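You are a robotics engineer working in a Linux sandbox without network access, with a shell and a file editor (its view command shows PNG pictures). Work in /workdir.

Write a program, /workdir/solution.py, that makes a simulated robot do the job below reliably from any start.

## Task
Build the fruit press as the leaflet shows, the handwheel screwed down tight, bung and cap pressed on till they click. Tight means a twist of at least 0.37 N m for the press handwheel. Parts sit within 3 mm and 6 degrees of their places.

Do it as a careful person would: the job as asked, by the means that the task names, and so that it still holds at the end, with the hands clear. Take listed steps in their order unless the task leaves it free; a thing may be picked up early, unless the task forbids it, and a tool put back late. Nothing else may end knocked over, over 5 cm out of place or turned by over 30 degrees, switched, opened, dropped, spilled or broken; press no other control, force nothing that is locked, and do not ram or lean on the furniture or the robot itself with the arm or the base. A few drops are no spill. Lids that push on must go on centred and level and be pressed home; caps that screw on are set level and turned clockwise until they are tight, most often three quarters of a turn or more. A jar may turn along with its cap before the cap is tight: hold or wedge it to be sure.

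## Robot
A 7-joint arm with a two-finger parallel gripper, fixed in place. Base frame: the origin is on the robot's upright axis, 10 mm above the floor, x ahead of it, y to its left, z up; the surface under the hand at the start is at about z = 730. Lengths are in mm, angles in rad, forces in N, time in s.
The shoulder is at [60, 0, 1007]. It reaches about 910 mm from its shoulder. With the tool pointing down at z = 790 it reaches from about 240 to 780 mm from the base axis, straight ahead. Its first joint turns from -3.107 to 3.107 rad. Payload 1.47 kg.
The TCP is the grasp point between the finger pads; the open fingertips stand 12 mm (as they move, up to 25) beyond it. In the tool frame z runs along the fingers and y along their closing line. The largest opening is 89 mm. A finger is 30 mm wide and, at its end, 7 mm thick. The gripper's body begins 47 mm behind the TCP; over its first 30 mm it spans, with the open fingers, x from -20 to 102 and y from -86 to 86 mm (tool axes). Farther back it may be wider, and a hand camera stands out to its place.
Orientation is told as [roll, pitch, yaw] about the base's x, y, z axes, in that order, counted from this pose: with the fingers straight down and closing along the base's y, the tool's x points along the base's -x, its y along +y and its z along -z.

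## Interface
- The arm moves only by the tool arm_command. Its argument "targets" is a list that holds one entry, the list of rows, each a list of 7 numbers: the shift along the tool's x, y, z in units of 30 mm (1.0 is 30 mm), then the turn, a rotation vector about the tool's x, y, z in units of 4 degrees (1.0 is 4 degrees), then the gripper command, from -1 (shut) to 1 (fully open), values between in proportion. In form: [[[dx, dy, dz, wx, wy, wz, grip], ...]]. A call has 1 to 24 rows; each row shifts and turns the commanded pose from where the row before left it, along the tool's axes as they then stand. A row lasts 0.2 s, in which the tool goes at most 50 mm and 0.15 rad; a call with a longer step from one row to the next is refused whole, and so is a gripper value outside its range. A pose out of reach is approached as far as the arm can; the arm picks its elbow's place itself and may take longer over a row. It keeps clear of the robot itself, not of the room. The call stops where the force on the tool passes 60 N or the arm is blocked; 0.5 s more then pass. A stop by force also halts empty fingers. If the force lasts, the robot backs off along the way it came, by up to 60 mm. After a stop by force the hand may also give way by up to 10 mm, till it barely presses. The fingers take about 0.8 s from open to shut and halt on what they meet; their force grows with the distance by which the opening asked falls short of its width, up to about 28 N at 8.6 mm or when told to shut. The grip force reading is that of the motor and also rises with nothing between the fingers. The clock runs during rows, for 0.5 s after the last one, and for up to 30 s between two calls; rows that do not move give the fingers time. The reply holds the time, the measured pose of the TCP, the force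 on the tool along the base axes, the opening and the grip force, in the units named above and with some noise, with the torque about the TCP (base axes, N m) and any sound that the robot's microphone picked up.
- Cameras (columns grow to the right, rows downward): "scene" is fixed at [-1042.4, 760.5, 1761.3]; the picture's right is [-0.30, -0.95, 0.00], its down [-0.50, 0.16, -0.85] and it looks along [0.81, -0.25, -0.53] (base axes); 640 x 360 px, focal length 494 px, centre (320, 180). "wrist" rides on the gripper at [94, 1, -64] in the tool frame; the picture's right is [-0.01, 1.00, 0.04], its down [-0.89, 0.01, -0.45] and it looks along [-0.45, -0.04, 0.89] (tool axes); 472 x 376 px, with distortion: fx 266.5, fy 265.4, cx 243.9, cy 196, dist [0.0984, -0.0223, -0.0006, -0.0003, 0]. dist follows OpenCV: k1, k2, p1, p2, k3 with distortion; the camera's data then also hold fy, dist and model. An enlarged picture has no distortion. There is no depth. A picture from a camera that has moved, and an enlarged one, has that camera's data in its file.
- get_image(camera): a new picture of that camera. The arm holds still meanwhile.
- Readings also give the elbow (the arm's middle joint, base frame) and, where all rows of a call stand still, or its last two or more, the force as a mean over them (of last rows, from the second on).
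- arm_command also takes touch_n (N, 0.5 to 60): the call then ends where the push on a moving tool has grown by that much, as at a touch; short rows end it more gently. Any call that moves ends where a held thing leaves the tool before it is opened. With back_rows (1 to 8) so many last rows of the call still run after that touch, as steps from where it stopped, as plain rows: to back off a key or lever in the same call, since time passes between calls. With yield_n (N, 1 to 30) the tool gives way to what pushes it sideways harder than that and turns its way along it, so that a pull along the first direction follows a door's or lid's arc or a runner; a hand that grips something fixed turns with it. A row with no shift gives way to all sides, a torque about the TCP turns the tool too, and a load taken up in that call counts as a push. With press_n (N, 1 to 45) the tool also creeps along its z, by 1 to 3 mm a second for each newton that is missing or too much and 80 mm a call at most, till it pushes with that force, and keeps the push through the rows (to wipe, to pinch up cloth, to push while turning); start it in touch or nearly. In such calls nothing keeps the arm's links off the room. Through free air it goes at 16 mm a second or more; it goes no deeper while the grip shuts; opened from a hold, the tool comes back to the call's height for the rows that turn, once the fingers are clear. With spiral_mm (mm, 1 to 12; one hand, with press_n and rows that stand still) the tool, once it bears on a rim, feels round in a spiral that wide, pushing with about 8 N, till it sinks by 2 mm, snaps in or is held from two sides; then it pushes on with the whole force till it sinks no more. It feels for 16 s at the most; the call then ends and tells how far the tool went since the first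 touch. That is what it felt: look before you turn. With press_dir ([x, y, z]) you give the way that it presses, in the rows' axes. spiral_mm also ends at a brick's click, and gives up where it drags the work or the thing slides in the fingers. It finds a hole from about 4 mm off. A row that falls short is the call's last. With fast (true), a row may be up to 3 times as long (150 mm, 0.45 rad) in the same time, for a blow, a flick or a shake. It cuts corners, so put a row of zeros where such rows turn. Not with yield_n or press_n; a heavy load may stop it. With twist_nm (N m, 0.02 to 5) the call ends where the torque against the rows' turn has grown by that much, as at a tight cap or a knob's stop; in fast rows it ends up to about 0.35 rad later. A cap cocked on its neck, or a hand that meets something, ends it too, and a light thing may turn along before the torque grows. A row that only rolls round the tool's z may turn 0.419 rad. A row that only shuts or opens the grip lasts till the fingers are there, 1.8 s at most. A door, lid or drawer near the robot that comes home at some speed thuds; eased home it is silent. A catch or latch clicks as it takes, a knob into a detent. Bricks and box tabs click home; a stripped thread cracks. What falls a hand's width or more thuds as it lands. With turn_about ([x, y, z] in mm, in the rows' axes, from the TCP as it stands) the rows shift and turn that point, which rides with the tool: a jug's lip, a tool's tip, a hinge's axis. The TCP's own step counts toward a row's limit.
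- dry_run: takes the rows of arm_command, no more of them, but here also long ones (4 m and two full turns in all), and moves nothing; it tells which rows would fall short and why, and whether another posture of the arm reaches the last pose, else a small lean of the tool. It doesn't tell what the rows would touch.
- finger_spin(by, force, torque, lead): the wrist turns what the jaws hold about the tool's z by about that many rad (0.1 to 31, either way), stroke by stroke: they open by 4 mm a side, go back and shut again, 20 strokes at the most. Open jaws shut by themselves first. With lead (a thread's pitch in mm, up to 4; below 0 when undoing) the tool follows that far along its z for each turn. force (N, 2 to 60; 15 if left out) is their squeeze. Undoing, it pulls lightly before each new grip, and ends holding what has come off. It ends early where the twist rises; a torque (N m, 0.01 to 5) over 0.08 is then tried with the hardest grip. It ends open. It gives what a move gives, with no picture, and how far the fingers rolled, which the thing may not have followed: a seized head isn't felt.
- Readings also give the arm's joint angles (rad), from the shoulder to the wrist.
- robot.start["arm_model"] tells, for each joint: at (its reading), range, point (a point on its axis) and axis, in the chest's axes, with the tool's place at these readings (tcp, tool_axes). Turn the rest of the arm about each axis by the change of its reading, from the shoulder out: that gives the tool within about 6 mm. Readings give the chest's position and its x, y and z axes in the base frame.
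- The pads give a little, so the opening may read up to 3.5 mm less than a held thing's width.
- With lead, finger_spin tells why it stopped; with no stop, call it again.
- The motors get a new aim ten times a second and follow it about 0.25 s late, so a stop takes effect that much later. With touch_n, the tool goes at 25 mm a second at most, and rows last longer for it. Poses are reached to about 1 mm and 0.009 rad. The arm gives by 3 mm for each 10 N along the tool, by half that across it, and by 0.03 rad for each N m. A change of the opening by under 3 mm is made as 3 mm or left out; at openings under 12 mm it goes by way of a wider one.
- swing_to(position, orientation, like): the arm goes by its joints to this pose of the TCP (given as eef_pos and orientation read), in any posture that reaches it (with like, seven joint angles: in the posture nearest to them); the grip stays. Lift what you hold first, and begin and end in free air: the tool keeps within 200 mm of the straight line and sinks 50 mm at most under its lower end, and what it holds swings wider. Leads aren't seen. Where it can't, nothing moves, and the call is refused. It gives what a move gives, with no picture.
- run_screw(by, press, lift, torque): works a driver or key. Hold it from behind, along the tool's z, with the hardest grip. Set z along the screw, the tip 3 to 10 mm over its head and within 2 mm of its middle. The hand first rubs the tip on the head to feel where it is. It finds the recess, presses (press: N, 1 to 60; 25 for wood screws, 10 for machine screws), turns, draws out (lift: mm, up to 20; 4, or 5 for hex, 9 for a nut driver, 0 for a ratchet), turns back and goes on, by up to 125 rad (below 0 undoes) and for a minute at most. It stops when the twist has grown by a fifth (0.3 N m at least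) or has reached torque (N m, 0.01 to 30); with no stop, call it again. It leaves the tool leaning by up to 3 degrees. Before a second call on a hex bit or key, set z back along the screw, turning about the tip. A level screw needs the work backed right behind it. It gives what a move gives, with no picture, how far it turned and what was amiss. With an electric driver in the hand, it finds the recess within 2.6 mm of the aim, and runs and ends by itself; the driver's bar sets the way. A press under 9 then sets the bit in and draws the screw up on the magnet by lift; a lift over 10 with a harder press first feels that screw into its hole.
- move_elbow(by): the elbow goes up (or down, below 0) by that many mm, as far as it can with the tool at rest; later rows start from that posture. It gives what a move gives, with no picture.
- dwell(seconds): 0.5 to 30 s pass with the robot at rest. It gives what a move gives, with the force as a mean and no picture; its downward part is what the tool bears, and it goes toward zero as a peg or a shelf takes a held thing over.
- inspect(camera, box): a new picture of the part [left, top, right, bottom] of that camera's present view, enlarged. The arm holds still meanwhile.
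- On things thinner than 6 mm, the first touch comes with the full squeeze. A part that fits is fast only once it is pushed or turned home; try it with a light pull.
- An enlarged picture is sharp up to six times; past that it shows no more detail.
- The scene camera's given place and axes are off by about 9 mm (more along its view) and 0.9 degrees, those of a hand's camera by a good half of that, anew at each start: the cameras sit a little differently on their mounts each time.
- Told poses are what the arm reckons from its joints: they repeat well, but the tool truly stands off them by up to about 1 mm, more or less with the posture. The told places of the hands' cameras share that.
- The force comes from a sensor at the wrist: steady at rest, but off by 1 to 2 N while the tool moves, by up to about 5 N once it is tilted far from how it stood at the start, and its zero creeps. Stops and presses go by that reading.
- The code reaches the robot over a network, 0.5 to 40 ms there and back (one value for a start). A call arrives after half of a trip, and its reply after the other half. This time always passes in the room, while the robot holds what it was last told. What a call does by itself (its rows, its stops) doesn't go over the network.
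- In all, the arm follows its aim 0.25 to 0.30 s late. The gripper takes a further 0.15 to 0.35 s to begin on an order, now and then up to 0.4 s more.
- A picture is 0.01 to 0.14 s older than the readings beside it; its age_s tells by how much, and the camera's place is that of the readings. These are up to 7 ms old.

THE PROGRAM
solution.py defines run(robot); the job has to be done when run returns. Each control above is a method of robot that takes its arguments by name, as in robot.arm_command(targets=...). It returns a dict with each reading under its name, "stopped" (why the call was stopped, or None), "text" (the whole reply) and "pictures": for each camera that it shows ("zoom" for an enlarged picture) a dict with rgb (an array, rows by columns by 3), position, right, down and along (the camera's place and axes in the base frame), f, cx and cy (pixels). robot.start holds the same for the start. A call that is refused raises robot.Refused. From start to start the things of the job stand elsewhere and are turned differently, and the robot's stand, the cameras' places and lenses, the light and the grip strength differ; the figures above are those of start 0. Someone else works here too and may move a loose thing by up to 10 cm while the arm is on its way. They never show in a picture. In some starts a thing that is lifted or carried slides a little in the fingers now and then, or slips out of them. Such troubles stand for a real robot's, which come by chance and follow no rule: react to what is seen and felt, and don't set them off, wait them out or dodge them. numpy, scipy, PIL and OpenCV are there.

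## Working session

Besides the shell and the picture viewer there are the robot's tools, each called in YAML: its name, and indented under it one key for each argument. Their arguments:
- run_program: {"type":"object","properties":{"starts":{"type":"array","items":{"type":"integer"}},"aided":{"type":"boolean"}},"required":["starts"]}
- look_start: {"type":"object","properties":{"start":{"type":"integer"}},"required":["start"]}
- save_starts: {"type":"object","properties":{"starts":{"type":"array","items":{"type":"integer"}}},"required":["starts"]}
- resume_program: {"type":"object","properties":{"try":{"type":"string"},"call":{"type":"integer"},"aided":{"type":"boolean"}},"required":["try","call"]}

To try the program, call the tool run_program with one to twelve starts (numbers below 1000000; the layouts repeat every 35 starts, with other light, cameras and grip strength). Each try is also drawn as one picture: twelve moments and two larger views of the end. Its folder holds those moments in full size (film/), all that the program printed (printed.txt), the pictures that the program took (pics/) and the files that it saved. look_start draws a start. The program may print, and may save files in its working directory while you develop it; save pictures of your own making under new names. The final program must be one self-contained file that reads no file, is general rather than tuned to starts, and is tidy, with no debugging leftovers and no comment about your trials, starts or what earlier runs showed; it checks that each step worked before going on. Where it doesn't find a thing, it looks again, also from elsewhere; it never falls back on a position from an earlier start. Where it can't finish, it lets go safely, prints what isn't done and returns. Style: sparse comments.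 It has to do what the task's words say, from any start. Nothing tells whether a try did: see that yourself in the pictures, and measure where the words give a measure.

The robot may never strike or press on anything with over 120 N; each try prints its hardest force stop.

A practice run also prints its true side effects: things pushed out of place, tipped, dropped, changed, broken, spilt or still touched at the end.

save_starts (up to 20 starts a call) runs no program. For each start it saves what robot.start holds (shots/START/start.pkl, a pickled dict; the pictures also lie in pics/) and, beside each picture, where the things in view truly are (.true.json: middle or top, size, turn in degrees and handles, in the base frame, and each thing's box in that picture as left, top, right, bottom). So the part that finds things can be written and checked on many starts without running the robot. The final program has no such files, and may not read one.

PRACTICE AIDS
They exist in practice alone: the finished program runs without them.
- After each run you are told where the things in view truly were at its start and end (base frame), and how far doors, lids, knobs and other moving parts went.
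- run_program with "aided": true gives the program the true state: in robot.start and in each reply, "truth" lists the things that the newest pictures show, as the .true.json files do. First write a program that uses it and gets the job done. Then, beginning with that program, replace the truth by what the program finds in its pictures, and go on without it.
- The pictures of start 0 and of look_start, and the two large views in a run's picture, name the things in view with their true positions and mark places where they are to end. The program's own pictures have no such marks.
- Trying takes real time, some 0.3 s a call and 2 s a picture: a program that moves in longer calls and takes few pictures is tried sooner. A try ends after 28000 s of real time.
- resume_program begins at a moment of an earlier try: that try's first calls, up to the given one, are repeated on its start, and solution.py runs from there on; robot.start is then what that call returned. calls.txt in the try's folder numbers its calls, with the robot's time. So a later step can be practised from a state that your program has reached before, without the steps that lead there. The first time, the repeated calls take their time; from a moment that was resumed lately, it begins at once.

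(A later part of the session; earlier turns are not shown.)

```bash
cd /workdir; cat dev/src/f_bench.py dev/src/g_mover.py
```

```text
# The colour by which a part stands out from the table, and how wide that patch is at most.
TINTS = {"pressing plate": ((12, -12, 0), 120), "block": ((12, -12, 0), 65), "thrust ring": ((0, 5, -5), 50),
         "handwheel": ((-0.4,) * 3, 70), "bung": ((-0.35,) * 3, 45), "drain grid": ((-0.8,) * 3, 22),
         "cap": ((1.6, -1.6, 0), 36)}
SYMMETRY = {"full rack": 2, "stave": 2, "handwheel": 6}
EITHER_WAY_UP = ("stave", "block", "thrust ring", "handwheel")
UPRIGHT, INVERTED, LYING, ON_EDGE = (turn(np.multiply(v, np.pi / 2)) for v in ([0, 0, 0], [0, 2, 0], [0, 1, 0], [1, 0, 0]))
RESTS = {"bung": [LYING, UPRIGHT], "cap": [UPRIGHT, LYING, INVERTED], "stave": [LYING, ON_EDGE, UPRIGHT],
         "block": [UPRIGHT, LYING], "thrust ring": [UPRIGHT, LYING]}


class Relief:
    """The heights of everything on the table, grown by a margin."""

    def __init__(self, things, table, margin):
        maps = [thing.heights() for thing in things]
        corners = np.array([[0, 0]] + [corner + far for corner, patch in maps for far in (-1, np.add(patch.shape[::-1], 1))])
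        self.low, self.high = corners.min(0), corners.max(0) + 1
        self.heights = np.full((self.high - self.low)[::-1], table + 1, np.float32)
        kernel = cv2.getStructuringElement(cv2.MORPH_ELLIPSE, (2 * abs(margin) + 1,) * 2)
        grow = cv2.dilate if margin > 0 else cv2.erode
        for corner, patch in maps:
            x, y = corner - self.low
            window = self.heights[y:y + patch.shape[0], x:x + patch.shape[1]]
            np.maximum(window, grow(patch, kernel) + margin, out=window)

    def at(self, points):
        cells = points[..., :2].round().astype(int).clip(self.low, self.high - 1) - self.low
        return self.heights[cells[..., 1], cells[..., 0]]

    def overlap(self, points):
        """How far the points have to rise to be clear."""
        return (self.at(points) - points[:, 2]).max()


class Bench:
    """What is known to be on the table."""

    def __init__(self):
        self.table, self.size, self.base, self.extent, self.things = 740.0, 1.0, None, None, []

    def find_base(self, views, near):
        edges = EdgeMap(views, near - 140, near + 140, self.table)
        close = apart(edges.grid, near) < 25
        sizes = np.arange(0.88, 1.12, 0.01)
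        scores = [edges.candidates(Thing("base", Pose(), size), [0], 1, close)[0][0] for size in sizes]
        model = Thing("base", Pose(), sizes[np.argmax(scores)])
        score, base = edges.candidates(model, np.arange(0, 360, 2) * DEG, 1, close)[0]
        print("   find_base %.2f" % score)  #dbg
        if score < 0.25:
            raise Trouble("the base was not found")
        fit(base, views, freedom(level=2, height=0.2, yaw=0.03, growth=0.01))
        return base

    def move_base(self, change):
        """Moves the base, and what is on it."""
        for thing in [thing for thing in self.things if apart(thing.pose.p, self.base.pose.p) < 100 * self.size]:
            thing.pose = change @ thing.pose

    def all(self, kind):
        return [thing for thing in self.things if thing.kind == kind]

    def mark_extent(self, things):
        """The table surely reaches as far as the things that stand on it."""
        self.extent = cv2.convexHull(np.float32(np.vstack([thing.at(thing.frame)[:, :2] for thing in things])))

    def relief(self, margin, without=()):
        return Relief([thing for thing in self.things if thing not in without], self.table, margin)

    def room(self, grid, without):
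        """How far each point of a level grid is from the nearest thing."""
        free = self.relief(1, without).at(grid) < self.table + 2
        return cv2.distanceTransform(np.uint8(free), cv2.DIST_L2, 5) * apart(grid[0, 0], grid[0, 1])

    def find_leaflet(self, views):
        """By its foot: a long step from wood to white behind the base."""
        centre = self.base.pose.p
        edges = EdgeMap(views, centre - 560, centre + 560, self.table, 3.0)
        white = edges.level(0)[..., 2:] @ np.float32([-0.5, 0, 1.5])
        seen = cv2.erode(np.float32(white > 1), np.ones((7, 7)))
        strip = np.array([[0, y, 0] for y in range(-189, 190, 3)])
        best = -np.inf, None, None
        for yaw in azimuth(centre) + np.arange(-55, 56) * DEG:
            ahead, aside, _ = np.moveaxis((edges.grid - centre) @ yawed(yaw), 2, 0)
            taps = np.array([-7, -4, 4, 7])
            step = edges.correlate(white, taps[:, None] * heading(yaw), [np.sign(taps)])[0].clip(-1, 1) * seen
            line = edges.correlate(step, strip @ yawed(-yaw), [1 / len(strip)])[0]
            _, score, _, (x, y) = cv2.minMaxLoc(line * (abs(ahead - 215) < 110) * (abs(aside) < 200))
            if score > best[0]:
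                best = score, Pose(edges.grid[y, x], yawed(yaw)), np.where(seen, step / score - 0.4, 0.01)
        _, pose, evidence = best
        along = np.arange(-300, 301, 3)
        x, y = ((pose @ (along[:, None] * [0, 1, 0]) - edges.grid[0, 0])[:, :2] / 3).round().astype(int).clip(0, len(seen) - 2).T
        total, widths = np.cumsum(evidence[y, x]), along[:, None] - along
        last, first = np.unravel_index(np.where(abs(widths - 420) < 45, total[:, None] - total, -np.inf).argmax(), widths.shape)
        self.things.append(Thing("leaflet", pose @ Pose([0, (along[first] + along[last]) / 2, 0]), (widths[last, first] + 16) / 480))

    def spot(self, kind, edges, rest, without=()):
        """A score and the likeliest place for such a thing, where no other is known to be."""
        model = Thing(kind, Pose(R=rest), self.size)
        model.pose += -np.r_[model.middle[:2], model.lowest]
        narrow, wide = np.sort(np.ptp(model.at(model.frame)[:, :2], axis=0))
        weight = (self.room(edges.grid, without) > 0.42 * narrow) & (abs(apart(edges.grid, SHOULDER) - 580) < 370)
        if kind in TINTS:
            weight = weight * edges.tint(*TINTS[kind])
        span = 2 * np.pi / (1 if model.lying else SYMMETRY.get(kind, 360))
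        found = []
        for score, thing in edges.candidates(model, np.arange(0, span, min(0.26, 16 / wide)), 3, weight):
            for twin in [thing] + model.lying * [thing.end_for_end()]:
                found.append((score * fit(twin, edges.views, freedom(level=3, yaw=0.1)), twin))
        return max(found, key=lambda entry: entry[0])

    def identify(self, thing, views, centre, radius, hints):
        """A score and the likeliest pose for a part near a centre, and the loose things there that are gone."""
        clues = Clues(views, [other for other in self.things if other is not thing], self.table)
        gone = [other for other in clues.known if apart(other.middle, centre) < 0.7 * radius and other.radius < 80
                and other.lowest < self.table + 3 and clues.score(other) < 0.12]
        clues.known = [other for other in clues.known if other not in gone]
        clues.rub_out_known()
        ground = self.relief(0, [thing, *gone, *self.all("leaflet")])
        found = clues.search(thing, *strew(thing, RESTS.get(thing.kind, [UPRIGHT]), centre, radius, ground))
        found += [thing.copy(hint) for hint in hints]
        for seen in found:
            fit(seen, views, freedom(2, 2, 2 / seen.radius, 2 / seen.radius), (4, 2, 1.5), clues.known)
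        print("   identify", ["%.2f" % clues.score(seen) for seen in found], [other.kind for other in gone])  #dbg
        return *max(((clues.score(seen), seen) for seen in found), key=lambda entry: entry[0]), gone

    def settled(self, seen, views, others):
        """The part squared up where it rests flat, with the plainest of the poses that look alike."""
        if seen.kind in EITHER_WAY_UP and seen.pose.tilt > np.pi / 2:
            seen = seen.turned_to(seen.pose.R @ INVERTED)
        if seen.kind not in SYMMETRY:
            seen = seen.turned_to(yawed(np.arctan2(*seen.pose.R[1::-1, 2])) @ turn([0, seen.pose.tilt, 0]))
        for rest, side in itertools.product(RESTS.get(seen.kind, [UPRIGHT]), (-1, 1)):
            slope = swing(side * seen.pose.R @ rest[2], UP)
            if np.linalg.norm(slope) < 2.4 / min(seen.radius, 50):
                seen = seen.turned_to(turn(slope) @ seen.pose.R)
                on_table = seen.lowest < self.table + 3
                seen.pose += UP * (self.table - seen.lowest) * on_table
                fit(seen, views, freedom(level=1, height=1 - on_table, yaw=0.03), (2, 1.5), others)
        seen.pose += UP * max(0, self.table - seen.lowest)
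        seen.pose += UP * next((lift for lift in np.arange(0, 5, 0.5) if gap(others, seen.at(seen.frame) + lift * UP) > -0.5), 0)
        return seen
BALL = unit(Box([-1, -1, -1], [1, 1, 0]).surface(0.3))


class Mover:
    """Takes the hand from place to place, clear of what is on the table."""

    def __init__(self, robot):
        self.arm = Arm(robot)
        self.camera = HandCamera(self.arm)
        self.bench = Bench()
        self.held, self.hold = None, None
        housing = self.camera.mount @ Box([-25, -22, -26], [25, 22, 4]).surface(8)
        bracket = np.linspace([30, 0, -118], self.camera.mount @ [0, 0, -20], 8)[:, None] + CORNERS * [8, 6, 8]
        self.camera_cloud = np.vstack([housing, *bracket])

    def cloud(self, pose, *openings):
        """Points on the hand, its camera, the wrist and the near end of the forearm."""
        wrist, posture = wrist_centre(pose), upright_posture(pose)
        elbow = SHOULDER + 298 * yawed(posture[0]) @ turn([0, posture[1] + 0.177, 0]) @ UP
        joints = np.vstack([np.linspace(pose @ [0, 0, -247], wrist, 3), np.linspace(wrist, elbow, 8)[1:4]])
        hand = np.vstack([self.camera_cloud] + [hand_cloud(round(opening)) for opening in openings])
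        return np.vstack([pose @ hand, *(joints[:, None] + 58 * BALL)])

    def straight_path(self, goal):
        a, b = to_arm_coordinates(self.arm.aim), to_arm_coordinates(goal)
        d = b - a
        steps = max(np.hypot(d[0] * max(a[1], b[1]), d[1]) / 30, np.linalg.norm([d[0] + d[3], d[4], d[5]]) / 0.125)
        return np.linspace(a, b, 3 * int(steps) + 4)

    def can_reach(self, goal):
        return self.arm.can_follow([within_reach(c) for c in self.straight_path(goal + 60 * UP)[3::3]] + [goal])

    def route(self, goal, openings):
        """Poses from above here to above the goal, as low as is safe."""
        path, relief = self.straight_path(goal), self.bench.relief(12, [self.held])
        for _ in range(2):
            for c in path:
                pose = within_reach(c)
                c[2] += max(0, relief.overlap(np.vstack([self.cloud(pose, *openings), pose @ self.load()])))
        z = maximum_filter1d(path[:, 2], 7)
        path[:, 2] = np.minimum(np.maximum.accumulate(z), np.maximum.accumulate(z[::-1])[::-1])
        return [within_reach(c) for c in path[::3]]

    def rise(self, height):
        arm = self.arm
        if height > 2:
            arm.follow([within_reach(to_arm_coordinates(arm.aim + UP * height * k / 3)) for k in (1, 2, 3)], 18)

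    def load(self):
        return self.hold @ (self.held.size * self.held.frame) if self.held else np.zeros((0, 3))

    def untwist(self):
        """Straightens the arm's posture, well above everything since the tool sways meanwhile."""
        arm, bench = self.arm, self.bench
        points = np.vstack([self.cloud(arm.aim, arm.width), arm.aim @ self.load()])
        print("   untwist", arm.reply["joint angles"])  #dbg
        with contextlib.suppress(OutOfReach):
            self.rise(50 + max(bench.relief(18, [self.held]).overlap(points), bench.table + 200 - points[:, 2].min()))
            if arm.straighten():
                return
        self.unwind()

    def unwind(self):
        """Goes to the neutral posture in short swings, by a way that keeps the hand clear."""
        arm, relief = self.arm, self.bench.relief(18, [self.held])
        hand = np.vstack([self.camera_cloud, hand_cloud(round(arm.width)), self.load()])
        first, last = np.array(arm.reply["joint angles"]), upright_posture(self.neutral())
        allowed = np.maximum(relief.overlap(arm.pose_at(first) @ hand) - 3 * np.arange(49), -50)
        limits = np.transpose(arm.robot.start["arm_model"]["range"]) + [[0.1], [-0.1]]
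        for detour in np.random.default_rng(0).normal(size=(400, 7)) * np.linspace(0, 0.8, 400)[:, None]:
            via = ((first + last) / 2 + detour).clip(*limits)
            path = np.vstack([np.linspace(first, via, 25), np.linspace(via, last, 25)[1:]])
            clouds = (arm.pose_at(angles) @ hand for angles in path)
            if all(relief.overlap(cloud) <= most and apart(cloud, SHOULDER).min() > 140 for cloud, most in zip(clouds, allowed)):
                print("   unwind", detour)  #dbg
                if all(arm.swing_to(arm.pose_at(angles), angles) for angles in path[4::4]):
                    return
                break
        raise OutOfReach("the arm cannot unwind")

    def neutral(self):
        angle = azimuth(self.arm.aim.p)
        return Pose(polar(angle, 450, self.bench.table + 340) + self.load()[:, 2].max(initial=0) * UP, hand_axes(angle))

    def go_neutral(self):
        """Takes up a plain posture high over the table."""
        self.untwist()
        self.go(self.neutral())
        self.arm.straighten()

    def go(self, goal, opening=None):
        """Rises, crosses and comes down to the goal."""
        arm = self.arm
        if abs(arm.reply["joint angles"][2]) > 1.2 or abs(arm.reply["joint angles"][4]) > 2:
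            self.untwist()
        for tries_left in (2, 1, 0):
            poses = self.route(goal, [arm.width] if opening is None else np.linspace(arm.width, opening, 3))
            try:
                self.rise(poses[0].p[2] - arm.aim.p[2])
                if opening is not None:
                    arm.grip = opening / 44.5 - 1
                arm.follow(poses[1:], 34)
                break
            except OutOfReach:
                if not tries_left:
                    raise
                self.untwist()
        if apart(poses[-1].p, arm.aim.p) > 3:
            arm.follow(poses[-1:], 16)
        if np.linalg.norm(poses[-1].p - goal.p) > 0.3:
            arm.follow([goal], 16)

    def standpoints(self, target, distance, angles):
        """Goes to one viewpoint after another, leaving out those that are out of reach."""
        relief = self.bench.relief(12, [self.held])
        for roll, slant in angles:
            pose = within_reach(to_arm_coordinates(self.camera.standpoint(target, distance, roll, slant)))
            pose += UP * max(0, relief.overlap(self.cloud(pose, 89)))
            if not self.can_reach(pose):
                self.go_neutral()
                if not self.can_reach(pose):
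                    continue
            self.go(pose, 89)
            yield pose

    def size_up_base(self):
        """Finds the base from the fixed camera, or else by a sweep of the hand camera."""
        rim = self.bench.table + 45
        self.arm.follow([self.arm.aim + UP * max(0, rim + 325 - self.arm.aim.p[2])])
        self.arm.straighten()
        scene = View(self.arm.robot.get_image(camera="scene")["pictures"]["scene"], Pose())
        try:
            return self.survey(reddest_disc([scene], rim))
        except Trouble:
            self.go_neutral()
            return self.survey(reddest_disc(self.scan(0.0, 80 * DEG), rim))

    def survey(self, centre):
        """Calibrates the hand camera on the table round the base, and returns views of the whole table."""
        bench, camera = self.bench, self.camera
        behind = Pose(centre * [1, 1, 0] + bench.table * UP, yawed(azimuth(centre))) @ Pose([110, 0, 0])
        bench.things = [Thing("leaflet", behind, 1.1)]
        wide, close = [], []
        for _ in self.standpoints(centre, 380, [(2.2, 0), (1.1, 0.35), (0, 0), (0, 0.3), (-1.1, 0.35), (-2.2, 0), (-1.5, -0.35)]):
            wide.append(camera.take())
            close.append(camera.zoom(centre, 130))
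        tiles = self.scan(azimuth(centre), 65 * DEG)
        error = 0.0
        for doubt in (20, 0.001):
            camera.correction, bench.table = calibrate(wide + tiles, centre, bench.table + error, doubt)
            for view in close:
                view.camera = view.told @ camera.correction
            bench.base = bench.find_base(close, reddest_disc(wide, bench.table + 45))
            bench.size, bench.things = bench.base.size, [bench.base]
            bench.find_leaflet(wide + tiles)
            error = self.feel_rim()
            if abs(error) < 0.8:
                break
        return tiles

    def feel_rim(self):
        """How much higher the tray's rim is by touch than it looks."""
        arm, base = self.arm, self.bench.base
        yaw = azimuth(base.pose.p) - np.pi / 2
        pose = Pose(base.at([0, 0, RIM]) + 103.6 * base.size * heading(yaw) + fingertip(0) * UP, hand_axes(yaw))
        self.go(pose + 150 * UP, 0)
        arm.follow([pose + 70 * UP], 16)
        touched = not arm.feel(-58 * UP, 4) and arm.feel(-18 * UP, 2.5, 1)
        error = arm.pose.p[2] - pose.p[2]
        print("   rim", touched, "%.1f" % error, arm.force, "%.3f" % base.size)  #dbg
        self.rise(150)
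        return error if touched and abs(error) < 6 else 0.0

    def scan(self, middle, half_angle):
        tiles = []
        left, right = np.clip([middle + half_angle, middle - half_angle], -2.1, 1.8)
        for angle in np.linspace(left, right, int((left - right) / 0.22) + 1):
            pose = Pose(polar(angle + 0.12, 560, self.bench.table + 400), hand_axes(angle + 0.12 - np.pi / 2, 0.2))
            try:
                self.go(pose, 89)
            except OutOfReach:
                continue
            tiles += [self.camera.take((0, 0, 0.55, 0.55)), self.camera.take((0.45, 0, 1, 0.55))]
        return tiles
```

```bash
cd /workdir; cat dev/src/h_handler.py
```

```text
Grasp = collections.namedtuple("Grasp", "tool width opening cost doubt", defaults=[2.5])

# For upright parts: the width between the pads, the height of the fingertips, and the hand's leans in degrees.
GRIPS = {
    "bung": (20.5, 20, (0,)), "drain grid": (23.6, 7.5, (38,)), "pressing plate": (34.8, 43, (35, 41)),
    "block": (51.4, 6, (35, 43, 50)), "thrust ring": (34, 2, (0, 30, 45)), "handwheel": (50.1, 4, (0,)),
    "cap": (21.3, 6, (0,)), "stave": (10, 77, (25,)), "hoop": (15.3, 14.5, (0,)),
}
SHOWS = 0.3
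FAR_LEANS = (0, 20, 35, 45, 52)


def pinch(point, yaw, lean, width, inset=12.0):
    """The tool pose that has point on the fingertips' edge, near its low corner."""
    axes = hand_axes(yaw, lean)
    return Pose(point - axes @ [-inset * np.clip(lean / 0.43, -1, 1), 0, fingertip(width)], axes)


def grasps(thing, leans=None):
    """Ways to take an upright part, with the tool's pose in the part's frame."""
    width, height, own_leans = GRIPS[thing.kind]
    width, height = width * thing.size, height * thing.size
    yaws = np.linspace(0, 2 * np.pi, SYMMETRY.get(thing.kind, 24), endpoint=False)
    for (rank, lean), yaw in itertools.product(enumerate(leans or own_leans), yaws):
        if thing.kind == "stave":
            tools = [pinch(height * UP, yaw + np.pi / 2, lean * DEG, width, 0)]
        elif thing.kind == "hoop":
            tools = [pinch(height * UP + side * thing.size * heading(yaw + np.pi / 2), yaw, lean * DEG, width) for side in (-61.2, 61.2)]
        else:
            tools = [pinch(height * UP, yaw, lean * DEG, width)]
        for tool, slack in itertools.product(tools, (14, 7)):
            yield Grasp(tool + UP * max(0, 2 - lowest_tip(tool, width)), width, width + slack, rank + 7 / slack)


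def lying_grasps(thing):
    """Ways to take a stave or a plain round part however it lies: across it, or by its ends."""
    x, y, axis = thing.pose.R.T
    stave, on_end = thing.kind == "stave", abs(axis[2]) > 0.9
    half, floor = thing.bounds.half * thing.size, thing.lowest + 2
    core = np.arange(0, 2 * half[2], 0.5)[:, None] * UP
    core = core[thing.distance(thing.pose @ (core + [0, half[1], 0])) < 0.4]
    leans = (57, 45, -33, 0, 30, 15, 6)
    shifts = np.arange(-4 if thing.kind in EITHER_WAY_UP or on_end else 1, 5) / 5 * max(half[2], 14)
    if stave:
        ways = [(x, half[0], leans, shifts, 0), (y, half[1], leans, shifts, 0)]
    elif on_end:
        ways = [(turn(k * 30 * DEG * axis) @ y, half[1], leans[:4], shifts, 0) for k in range(6)]
    else:
        y = unit(np.cross(UP, axis))
        ways = [(y, half[1], leans, shifts, 0), (axis, half[2], leans, [0], 3)]
        ways += [(turn(bank * DEG * axis) @ y, half[1], [0], shifts, 2) for bank in (-10, -3, 3, 10)]
    for (across, reach, leans, shifts, cost), side in itertools.product(ways, (-1, 1)):
        yaw, width = np.arctan2(-side * across[0], side * across[1]), 2 * reach
        banked = turn(np.arcsin(np.clip(side * across[2], -0.99, 0.99)) * heading(yaw))
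        below = min(np.min(half / np.maximum(abs(banked[:, 2] @ thing.pose.R), 0.01)), half[1])
        for lean, shift, depth, slack in itertools.product(leans, shifts, (below - 2, below / 3), (14, 7)):
            point = thing.middle + shift * (heading(yaw) if on_end and not stave else axis)
            tool = Pose(point, banked) @ pinch(-depth * UP, yaw, lean * DEG, width, 15)
            tool += banked[:, 2] * max(0, floor - lowest_tip(tool, width + slack)) / banked[2, 2]
            tool = thing.pose.inv() @ tool
            aside, _, ahead = (tool.inv() @ core).T
            covered = 0.5 * np.sum((abs(aside) < 15) & (abs(ahead - fingertip(width) + 20) < 20))
            if covered > 5:
                yield Grasp(tool, width, width + slack, cost + 25 / covered + 7 / slack + abs(shift) / 15)


def rough_grasps(thing, count=8000):
    """Any pinches that would hold, for a part that no square grip gets at; it may turn in these."""
    random = np.random.default_rng(0)
    body = thing.at(thing.bounds.middle + thing.bounds.half * random.uniform(-1, 1, (3000, 3)))
    body = np.vstack([body[thing.distance(body) < 0]] + [thing.at(solid.edges(UP, 1.0)[:, :3]) for solid in thing.solids])
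    angles = random.uniform([0, -0.6, -0.7], [2 * np.pi, 1, 0.7], (count, 3))
    if thing.kind == "stave" and thing.lying:
        angles[:, 0] = np.arctan2(*thing.pose.R[1::-1, 2]) + np.pi * np.arange(count)
    for point, (yaw, lean, bank) in zip(random.choice(body, count), angles):
        tool = Pose(point, turn(bank * heading(yaw))) @ pinch(0 * UP, yaw, lean, 25, 15)
        x, y, z = (tool.inv() @ body).T
        inside = np.minimum(15 - abs(x), fingertip(25) - z)
        touched = np.flatnonzero((inside > 1.5) & (z > -10))
        if len(touched) < 20 or np.ptp(y[inside > -2]) > min(np.ptp(y[touched]) + 1, 70):
            continue
        low, high = y[touched].min(), y[touched].max()
        a, b = (np.c_[x, z][touched[abs(y[touched] - end) < 0.7]].mean(0) for end in (low, high))
        skew = np.linalg.norm(a - b) / (high - low)
        if skew < 0.7:
            tool = tool @ Pose([0, (low + high) / 2, fingertip(25) - fingertip(high - low)])
            yield Grasp(thing.pose.inv() @ tool, high - low, high - low + 5, 6 * skew, 25)


def approach(tool):
    """The way up from a tool pose that keeps the fingers beside what lies between them."""
    return unit(UP - tool.R[:, 1] * tool.R[2, 1])


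def lowest_tip(tool, opening):
    return (tool @ (CORNERS * [15, opening / 2 + 7, 0] + fingertip(opening) * UP))[:, 2].min()


def turned(pose, count):
    return [pose @ Pose(R=yawed(2 * np.pi * k / count)) for k in range(count)]


class Handler(Mover):
    """Picks parts up and puts them down."""

    def graded_reliefs(self, without, least=0):
        """Reliefs with ever smaller margins, each with the cost of coming that close."""
        grades = (0, 8), (1, 4), (3, 2), (8, 0), (14, -1)
        return [(cost, self.bench.relief(margin, without)) for cost, margin in grades if margin >= least]

    def awkwardness(self, pose, openings, reliefs):
        """A cost for working at this pose; infinite where the hand cannot be."""
        bank = abs(pose.R[2, 1])
        if pose.R[2, 2] > -0.42 or bank > 0.75 or not in_reach(pose):
            return np.inf
        cloud = self.cloud(pose, *openings)
        if bank > 0.2:
            cloud = np.vstack([cloud, cloud + 26 * approach(pose)])
        tight = next((cost for cost, relief in reliefs if relief.overlap(cloud) <= 0), np.inf)
        straight_wrist = 3 * np.clip(0.5 - upright_posture(pose)[5], 0, 0.6)
        return tight + straight_wrist + 4 * bank + 0.2 * to_arm_coordinates(pose)[3] ** 2 + max(0, abs(stretch(pose) - 430) - 185) / 15

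    def ranked(self, thing, options, margin=0):
        """The grasps that have room, with their costs, best first; those like one that has missed cost more."""
        around, result = self.graded_reliefs([thing], margin), []
        for grasp in options:
            pose = thing.pose @ grasp.tool
            misses = sum(np.abs(pose @ (20 * CORNERS) - missed @ (20 * CORNERS)).max() < 15 for missed in thing.missed)
            result.append((grasp.cost + 4 * misses + self.awkwardness(pose, (grasp.width, grasp.opening), around), grasp))
        return sorted((entry for entry in result if entry[0] < np.inf), key=lambda entry: entry[0])

    def plan(self, thing, options, goals, ignore=()):
        """The best of the ranked grasps that can bring thing to one of the goals, and that goal; or None."""
        there, plans = self.graded_reliefs([thing, *ignore]), []
        for cost, grasp in options:
            if len({id(plan[1]) for plan in plans}) > 5:
                break
            for goal in goals:
                total = cost + self.awkwardness(goal @ grasp.tool, (grasp.width, grasp.width + 7), there)
                if total < np.inf:
                    plans.append((total, grasp, goal))
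        refused = set()
        for total, grasp, goal in sorted(plans, key=lambda plan: plan[0]):
            if len(refused) > 8 or refused & {id(grasp), id(goal)}:
                continue
            if not self.can_reach(thing.pose @ grasp.tool):
                refused.add(id(grasp))
            elif not self.can_reach(goal @ grasp.tool):
                refused.add(id(goal))
            else:
                print("   plan %.1f" % total, to_arm_coordinates(thing.pose @ grasp.tool), to_arm_coordinates(goal @ grasp.tool))  #dbg
                return grasp, goal
        return None

    def others(self, thing, within=200):
        return [other for other in self.bench.things if other is not thing and apart(other.middle, thing.middle) < within]

    def check_place(self, thing):
        """Refines where a part is from a close look, just before it is gripped."""
        view = self.camera.zoom(thing.middle, thing.radius + 12)
        seen, twin = thing.copy(), thing.end_for_end()
        turns = thing.kind in SYMMETRY or thing.lying
        loose = freedom(level=2, height=0.6, yaw=0.08 * turns, tilt=0.015 * (thing.kind == "stave"), growth=0.01)
        support = fit(seen, [view], loose, (7, 3, 1.5), self.others(thing))
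        print("   check", thing.kind, "%.2f" % support, seen.middle - thing.middle, "yaw %.1f tilt %.1f s %.3f" % (np.linalg.norm(turn_vector(seen.pose.R @ thing.pose.R.T)) / DEG, seen.pose.tilt / DEG, seen.size / thing.size), "twin %.2f" % fit(twin.copy(), [view], loose, (7, 3, 1.5), self.others(thing)) if thing.lying else "")  #dbg
        dump("check", [view], [seen], self.others(thing))  #dbg
        if support < (0.15 if thing.faint else 0.36):
            raise Missing(f"the {thing.kind} does not show where it was")
        if thing.kind == "bung" and thing.lying and fit(twin, [view], loose, (7, 3, 1.5), self.others(thing)) > support + 0.03:
            thing.pose = thing.end_for_end().pose
            raise Trouble(f"the {thing.kind} lies the other way round")
        thing.pose = Pose(thing.pose.p, seen.pose.R)
        thing.pose += (seen.middle - thing.middle) * [1, 1, 0]

    def look_round(self, target, distance, radius, slant):
        angles = [(np.pi / 2, -slant), (0, slant), (0, 0), (0, -slant), (-np.pi / 2, -slant)]
        views = [self.camera.zoom(target, radius) for _ in self.standpoints(target, distance, angles)]
        if len(views) < 2:
            raise OutOfReach("the camera cannot get there")
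        return views

    def likely_places(self, thing, near):
        """Where to look for a part: where it was lost, where a sweep shows its like, then all round."""
        bench = self.bench
        yield near
        edges = self.table_edges(self.scan(azimuth(bench.base.pose.p), 80 * DEG))
        found = [bench.spot(thing.kind, edges, rest, [thing]) for rest in RESTS.get(thing.kind, [UPRIGHT])]
        yield max(found, key=lambda entry: entry[0])[1].middle
        for place in near + 260 * heading(np.arange(6) * np.pi / 3):
            if cv2.pointPolygonTest(bench.extent, place[:2], True) > -100:
                yield place

    def look_for(self, thing, near, hints=(), neighbours=True):
        """Finds a part again that was moved or has fallen, and any that it has knocked away."""
        bench = self.bench
        for place in self.likely_places(thing, near):
            with contextlib.suppress(OutOfReach):
                place = np.r_[place[:2], bench.table + 20]
                views = self.look_round(place, 330, 180, 0.3)
                score, seen, gone = bench.identify(thing, views, place, 190, [thing.pose, *hints])
                dump("look", views, [seen], self.others(thing, 900))  #dbg
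                if score > 0.7 * SHOWS:
                    views = self.look_round(seen.middle, 240, 70 + seen.radius, 0.45)
                    score, seen, _ = bench.identify(thing, views, seen.middle, 20, [seen.pose])
                    dump("near", views, [seen], self.others(thing, 900))  #dbg
                print("   look_for", thing.kind, "%.2f" % score, seen.middle, seen.middle - place, "tilt %.0f low %.1f" % (seen.pose.tilt / DEG, seen.lowest - bench.table))  #dbg
                if score > SHOWS:
                    break
        else:
            raise Lost(f"the {thing.kind} cannot be found")
        thing.faint = apart(seen.middle, thing.middle) < 4
        thing.pose = seen.pose
        thing.pose = bench.settled(seen, views, self.others(thing)).pose
        for other in gone * neighbours:
            self.look_for(other, other.middle, neighbours=False)

    def table_edges(self, tiles):
        middle = azimuth(self.bench.base.pose.p)
        reach = np.array([polar(middle + angle, radius, 0) for angle in np.linspace(-1.3, 1.3, 9) for radius in (200, 950)])
        return EdgeMap(tiles, reach.min(0), reach.max(0), self.bench.table, 2.0)

    def take(self, thing, grasp):
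        arm, pose = self.arm, thing.pose @ grasp.tool
        clear = (np.ptp(thing.at(thing.frame)[:, 2]).clip(0, 22) + 4) * approach(pose)
        self.go(pose + clear + 22 * UP, grasp.opening)
        self.check_place(thing)
        pose = thing.pose @ grasp.tool
        thing.missed.append(pose)
        arm.follow([pose + clear], 12)
        if arm.feel(-clear, 5) and arm.pose.p[2] > pose.p[2] + 2:
            raise Missing(f"the fingers met something beside the {thing.kind}")
        arm.jaws(0)
        print("   grip w %.1f of %.1f" % (arm.width, grasp.width), pose.inv() @ arm.pose.p, arm.force)  #dbg
        if abs(arm.width + 1 - grasp.width) > grasp.doubt + 1 or arm.width < 4:
            arm.jaws(grasp.opening)
            raise Missing(f"the fingers did not close on the {thing.kind}")
        thing.missed.clear()
        self.held, self.hold = thing, grasp.tool.inv() + (arm.pose.inv() @ pose.p) * [1, 0, 1]
        self.work_free()

    def work_free(self):
        """Draws the held part out from under whatever overhangs it."""
        arm, others, relief = self.arm, self.others(self.held), self.bench.relief(1, [self.held])
        pivot, load = arm.aim @ [0, 0, 20], self.load()
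        overhead = lambda pose: gap(others, pose @ load + np.arange(8, 70, 5)[:, None, None] * UP)
        if self.held.pose.tilt < 0.05 and self.held.lowest > self.bench.table + 3 or overhead(arm.aim) > -1:
            return
        moves = np.random.default_rng(0).uniform([-70, -70, 2, -40], [70, 70, 15, 40], (3000, 4))
        for move in sorted(moves, key=np.linalg.norm):
            path = [Pose(pivot + share * move[:3] + 2 * UP, yawed(share * move[3] / 45)) @ Pose(-pivot) @ arm.aim
                    for share in (0.25, 0.5, 0.75, 1)]
            if overhead(path[-1]) > 3 and all(gap(others, pose @ load) > -0.5 and in_reach(pose)
                                              and relief.overlap(self.cloud(pose, arm.width)) <= 0 for pose in path):
                print("   work_free", move)  #dbg
                return arm.follow(path, 4)

    def check_hold(self):
        """Measures how the held part sits in the fingers."""
        thing, tool = self.held, self.arm.pose
        thing.pose = tool @ self.hold
        view = self.camera.zoom(thing.middle, thing.radius + 15)
        x, y, z = tool.R.T
        lever, stave = thing.pose.p - tool @ [0, 0, 18], thing.kind == "stave"
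        pivot, sag = 0.04 if stave else 0.004, 0.03 if thing.kind == "hoop" else 0.003
        loose = np.array([np.r_[shift + np.cross(spin, lever), spin, 0] for shift, spin in (
            (x, 0 * x), (z, 0 * x), (0 * x, pivot * y), (0.3 * y, 0 * x), (0 * x, sag * x), (0 * x, 0.003 * z))])
        loose, fits = np.vstack([loose, freedom(growth=0.01)]), []
        for slide in (0,) if stave else (0, 4, 8):
            seen = thing.copy(thing.pose + -slide * UP)
            fits.append((fit(seen, [view], loose, (6 if stave else 4, 2.5, 1.5), self.others(thing)) - 0.08 * bool(slide), seen))
        support, seen = max(fits, key=lambda entry: entry[0])
        print("   hold", "%.2f" % support, "foot", (seen.pose.p - thing.pose.p) @ yawed(tool.yaw), "turn", turn_vector(seen.pose.R @ thing.pose.R.T) @ tool.R / DEG, "s %.3f" % (seen.size / thing.size))  #dbg
        dump("hold", [view], [seen], self.others(thing))  #dbg
        thing.pose = seen.pose
        self.hold = tool.inv() @ seen.pose

    def let_go(self, pose, slack=8):
        self.held.pose, self.held = pose, None
        self.arm.jaws(self.arm.width + slack)
        self.arm.follow([self.arm.aim + 12 * UP], 4)
        with contextlib.suppress(OutOfReach):
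            self.rise(self.bench.relief(12).overlap(self.cloud(self.arm.aim, self.arm.width)))

    def clear_spots(self, thing):
        """Roomy places on the table, well within reach."""
        bench = self.bench
        grid = level_grid(bench.base.pose.p - 600, bench.base.pose.p + 600, 5, bench.table)
        room = bench.room(grid, [thing]).ravel() - thing.bounds.half[:2].max()
        grid = grid.reshape(-1, 3)
        inside = np.array([cv2.pointPolygonTest(bench.extent, p[:2], True) for p in grid])
        awkward = abs(apart(grid, SHOULDER) - 530)
        merit = room.clip(None, 75) + 0.4 * inside.clip(None, 70) - 0.2 * awkward - 0.04 * apart(grid, thing.middle)
        merit[(room < 12) | (awkward > 165) | (inside < 20)] = -np.inf
        while merit.max() > -np.inf:
            spot = grid[merit.argmax()]
            merit[apart(grid, spot) < 70] = -np.inf
            yield spot

    def set_down(self, goal):
        self.go(goal @ self.hold.inv() + 22 * UP)
        self.check_hold()
        self.arm.follow([goal @ self.hold.inv() + 18 * UP], 8)
        if not self.arm.feel(-36 * UP, 3, 1.5):
            raise Trouble(f"the {self.held.kind} did not meet the table")
        print("   down", (self.arm.pose @ self.hold).p - goal.p)  #dbg
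        inverted = goal.tilt > 3 and self.held.kind in EITHER_WAY_UP
        self.let_go(self.held.copy(goal).turned_to(goal.R @ INVERTED).pose if inverted else goal)

    def put_aside(self):
        """Puts the held part on a clear patch of the table."""
        reliefs, spots = self.graded_reliefs([self.held]), itertools.islice(self.clear_spots(self.held), 3)
        goals = [goal for spot in spots for way in (self.stands, self.handy_lies) for goal in way(self.held, spot)]
        costs = [self.awkwardness(goal @ self.hold.inv() + 3 * UP, [self.arm.width + 8], reliefs) + 5 * goal.tilt for goal in goals]
        if min(costs, default=np.inf) == np.inf:
            raise Trouble(f"there is no room to put the {self.held.kind} down")
        self.set_down(goals[np.argmin(costs)])

    def rearrange(self, thing):
        """Stands a part up, or brings it to where it is easier to take; tells whether the outcome is certain."""
        if not thing.lying or thing.kind not in RESTS:
            if self.move(thing, self.ranked(thing, grasps(thing, FAR_LEANS)), [self.stands]):
                return True
        if thing.kind in RESTS:
            ways = [self.stands, *[self.tipped_stands] * (thing.kind not in ("bung", "stave")), self.handy_lies]
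            askew = thing.kind == "stave" and abs(thing.pose.R[2, 2]) > 0.01
            if self.move(thing, self.ranked(thing, lying_grasps(thing)), ways[::-1] if askew else ways):
                return thing.kind == "bung"
        ways = [self.handy_lies] if thing.kind in RESTS else [self.stands, self.tipped_stands]
        if not self.move(thing, self.ranked(thing, rough_grasps(thing), -1)[:400], ways + [self.present_lies]):
            raise OutOfReach(f"the hand cannot get at the {thing.kind}")
        return False

    def move(self, thing, options, ways):
        """Brings a part to a clear spot in the first of the ways that can be done."""
        spots = itertools.islice(self.clear_spots(thing), 6 * bool(options))
        for way, spot in itertools.product(ways, spots):
            plan = self.plan(thing, options, way(thing, spot))
            if plan:
                self.take(thing, plan[0])
                self.set_down(plan[1])
                return True
        return False

    def rested(self, thing, spot, axes):
        twin = thing.copy(Pose(R=axes))
        return twin.pose + (spot - np.r_[twin.middle[:2], twin.lowest])

    def stands(self, thing, spot):
        ends = [UPRIGHT] + [INVERTED] * (thing.kind in EITHER_WAY_UP)
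        return [goal for end in ends for goal in turned(self.rested(thing, spot, end), 12)]

    def tipped_stands(self, thing, spot):
        """Ways for a squat part to touch down on its rim, from which it settles upright."""
        tipped = turn([0, 0.62 * np.arctan2(*thing.bounds.half[1:]), 0])
        return [goal for place in turned(Pose(), 8) for goal in turned(self.rested(thing, spot, place.R @ tipped), 12)]

    def present_lies(self, thing, spot):
        return [self.rested(thing, spot, place.R @ thing.pose.R) for place in turned(Pose(), 12)]

    def handy_lies(self, thing, spot):
        """Ways for a part to lie at a spot with room for the hand to stand it up."""
        reliefs, lies = [(0, self.bench.relief(2, [thing]))], []
        for rest, yaw in itertools.product(RESTS.get(thing.kind, []), np.arange(16) * np.pi / 8):
            twin = thing.copy(self.rested(thing, spot, yawed(yaw) @ rest))
            if abs(rest[2, 2]) < 0.1 and any(
                    grasp.tool.R[2, 2] < -0.8 and self.awkwardness(twin.pose @ grasp.tool + 2 * UP, [grasp.opening], reliefs) < 3
                    for grasp in lying_grasps(twin)):
                lies += turned(twin.pose, SYMMETRY.get(thing.kind, 12))
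        return lies

    def fetch(self, thing, goals, ignore=()):
        """Takes a part so that it can go to one of the goals, and returns that goal."""
        for _ in range(6):
            if np.any(np.abs(self.arm.reply["joint angles"][2::2]) > (1.2, 1.5, 2)):
                self.go_neutral()
            plan = thing.pose.tilt < 0.05 and self.plan(thing, self.ranked(thing, grasps(thing)), goals, ignore)
            if plan:
                self.take(thing, plan[0])
                return plan[1]
            if not self.rearrange(thing):
                self.look_for(thing, thing.middle)
        raise Trouble(f"no grip was found for the {thing.kind}")
```

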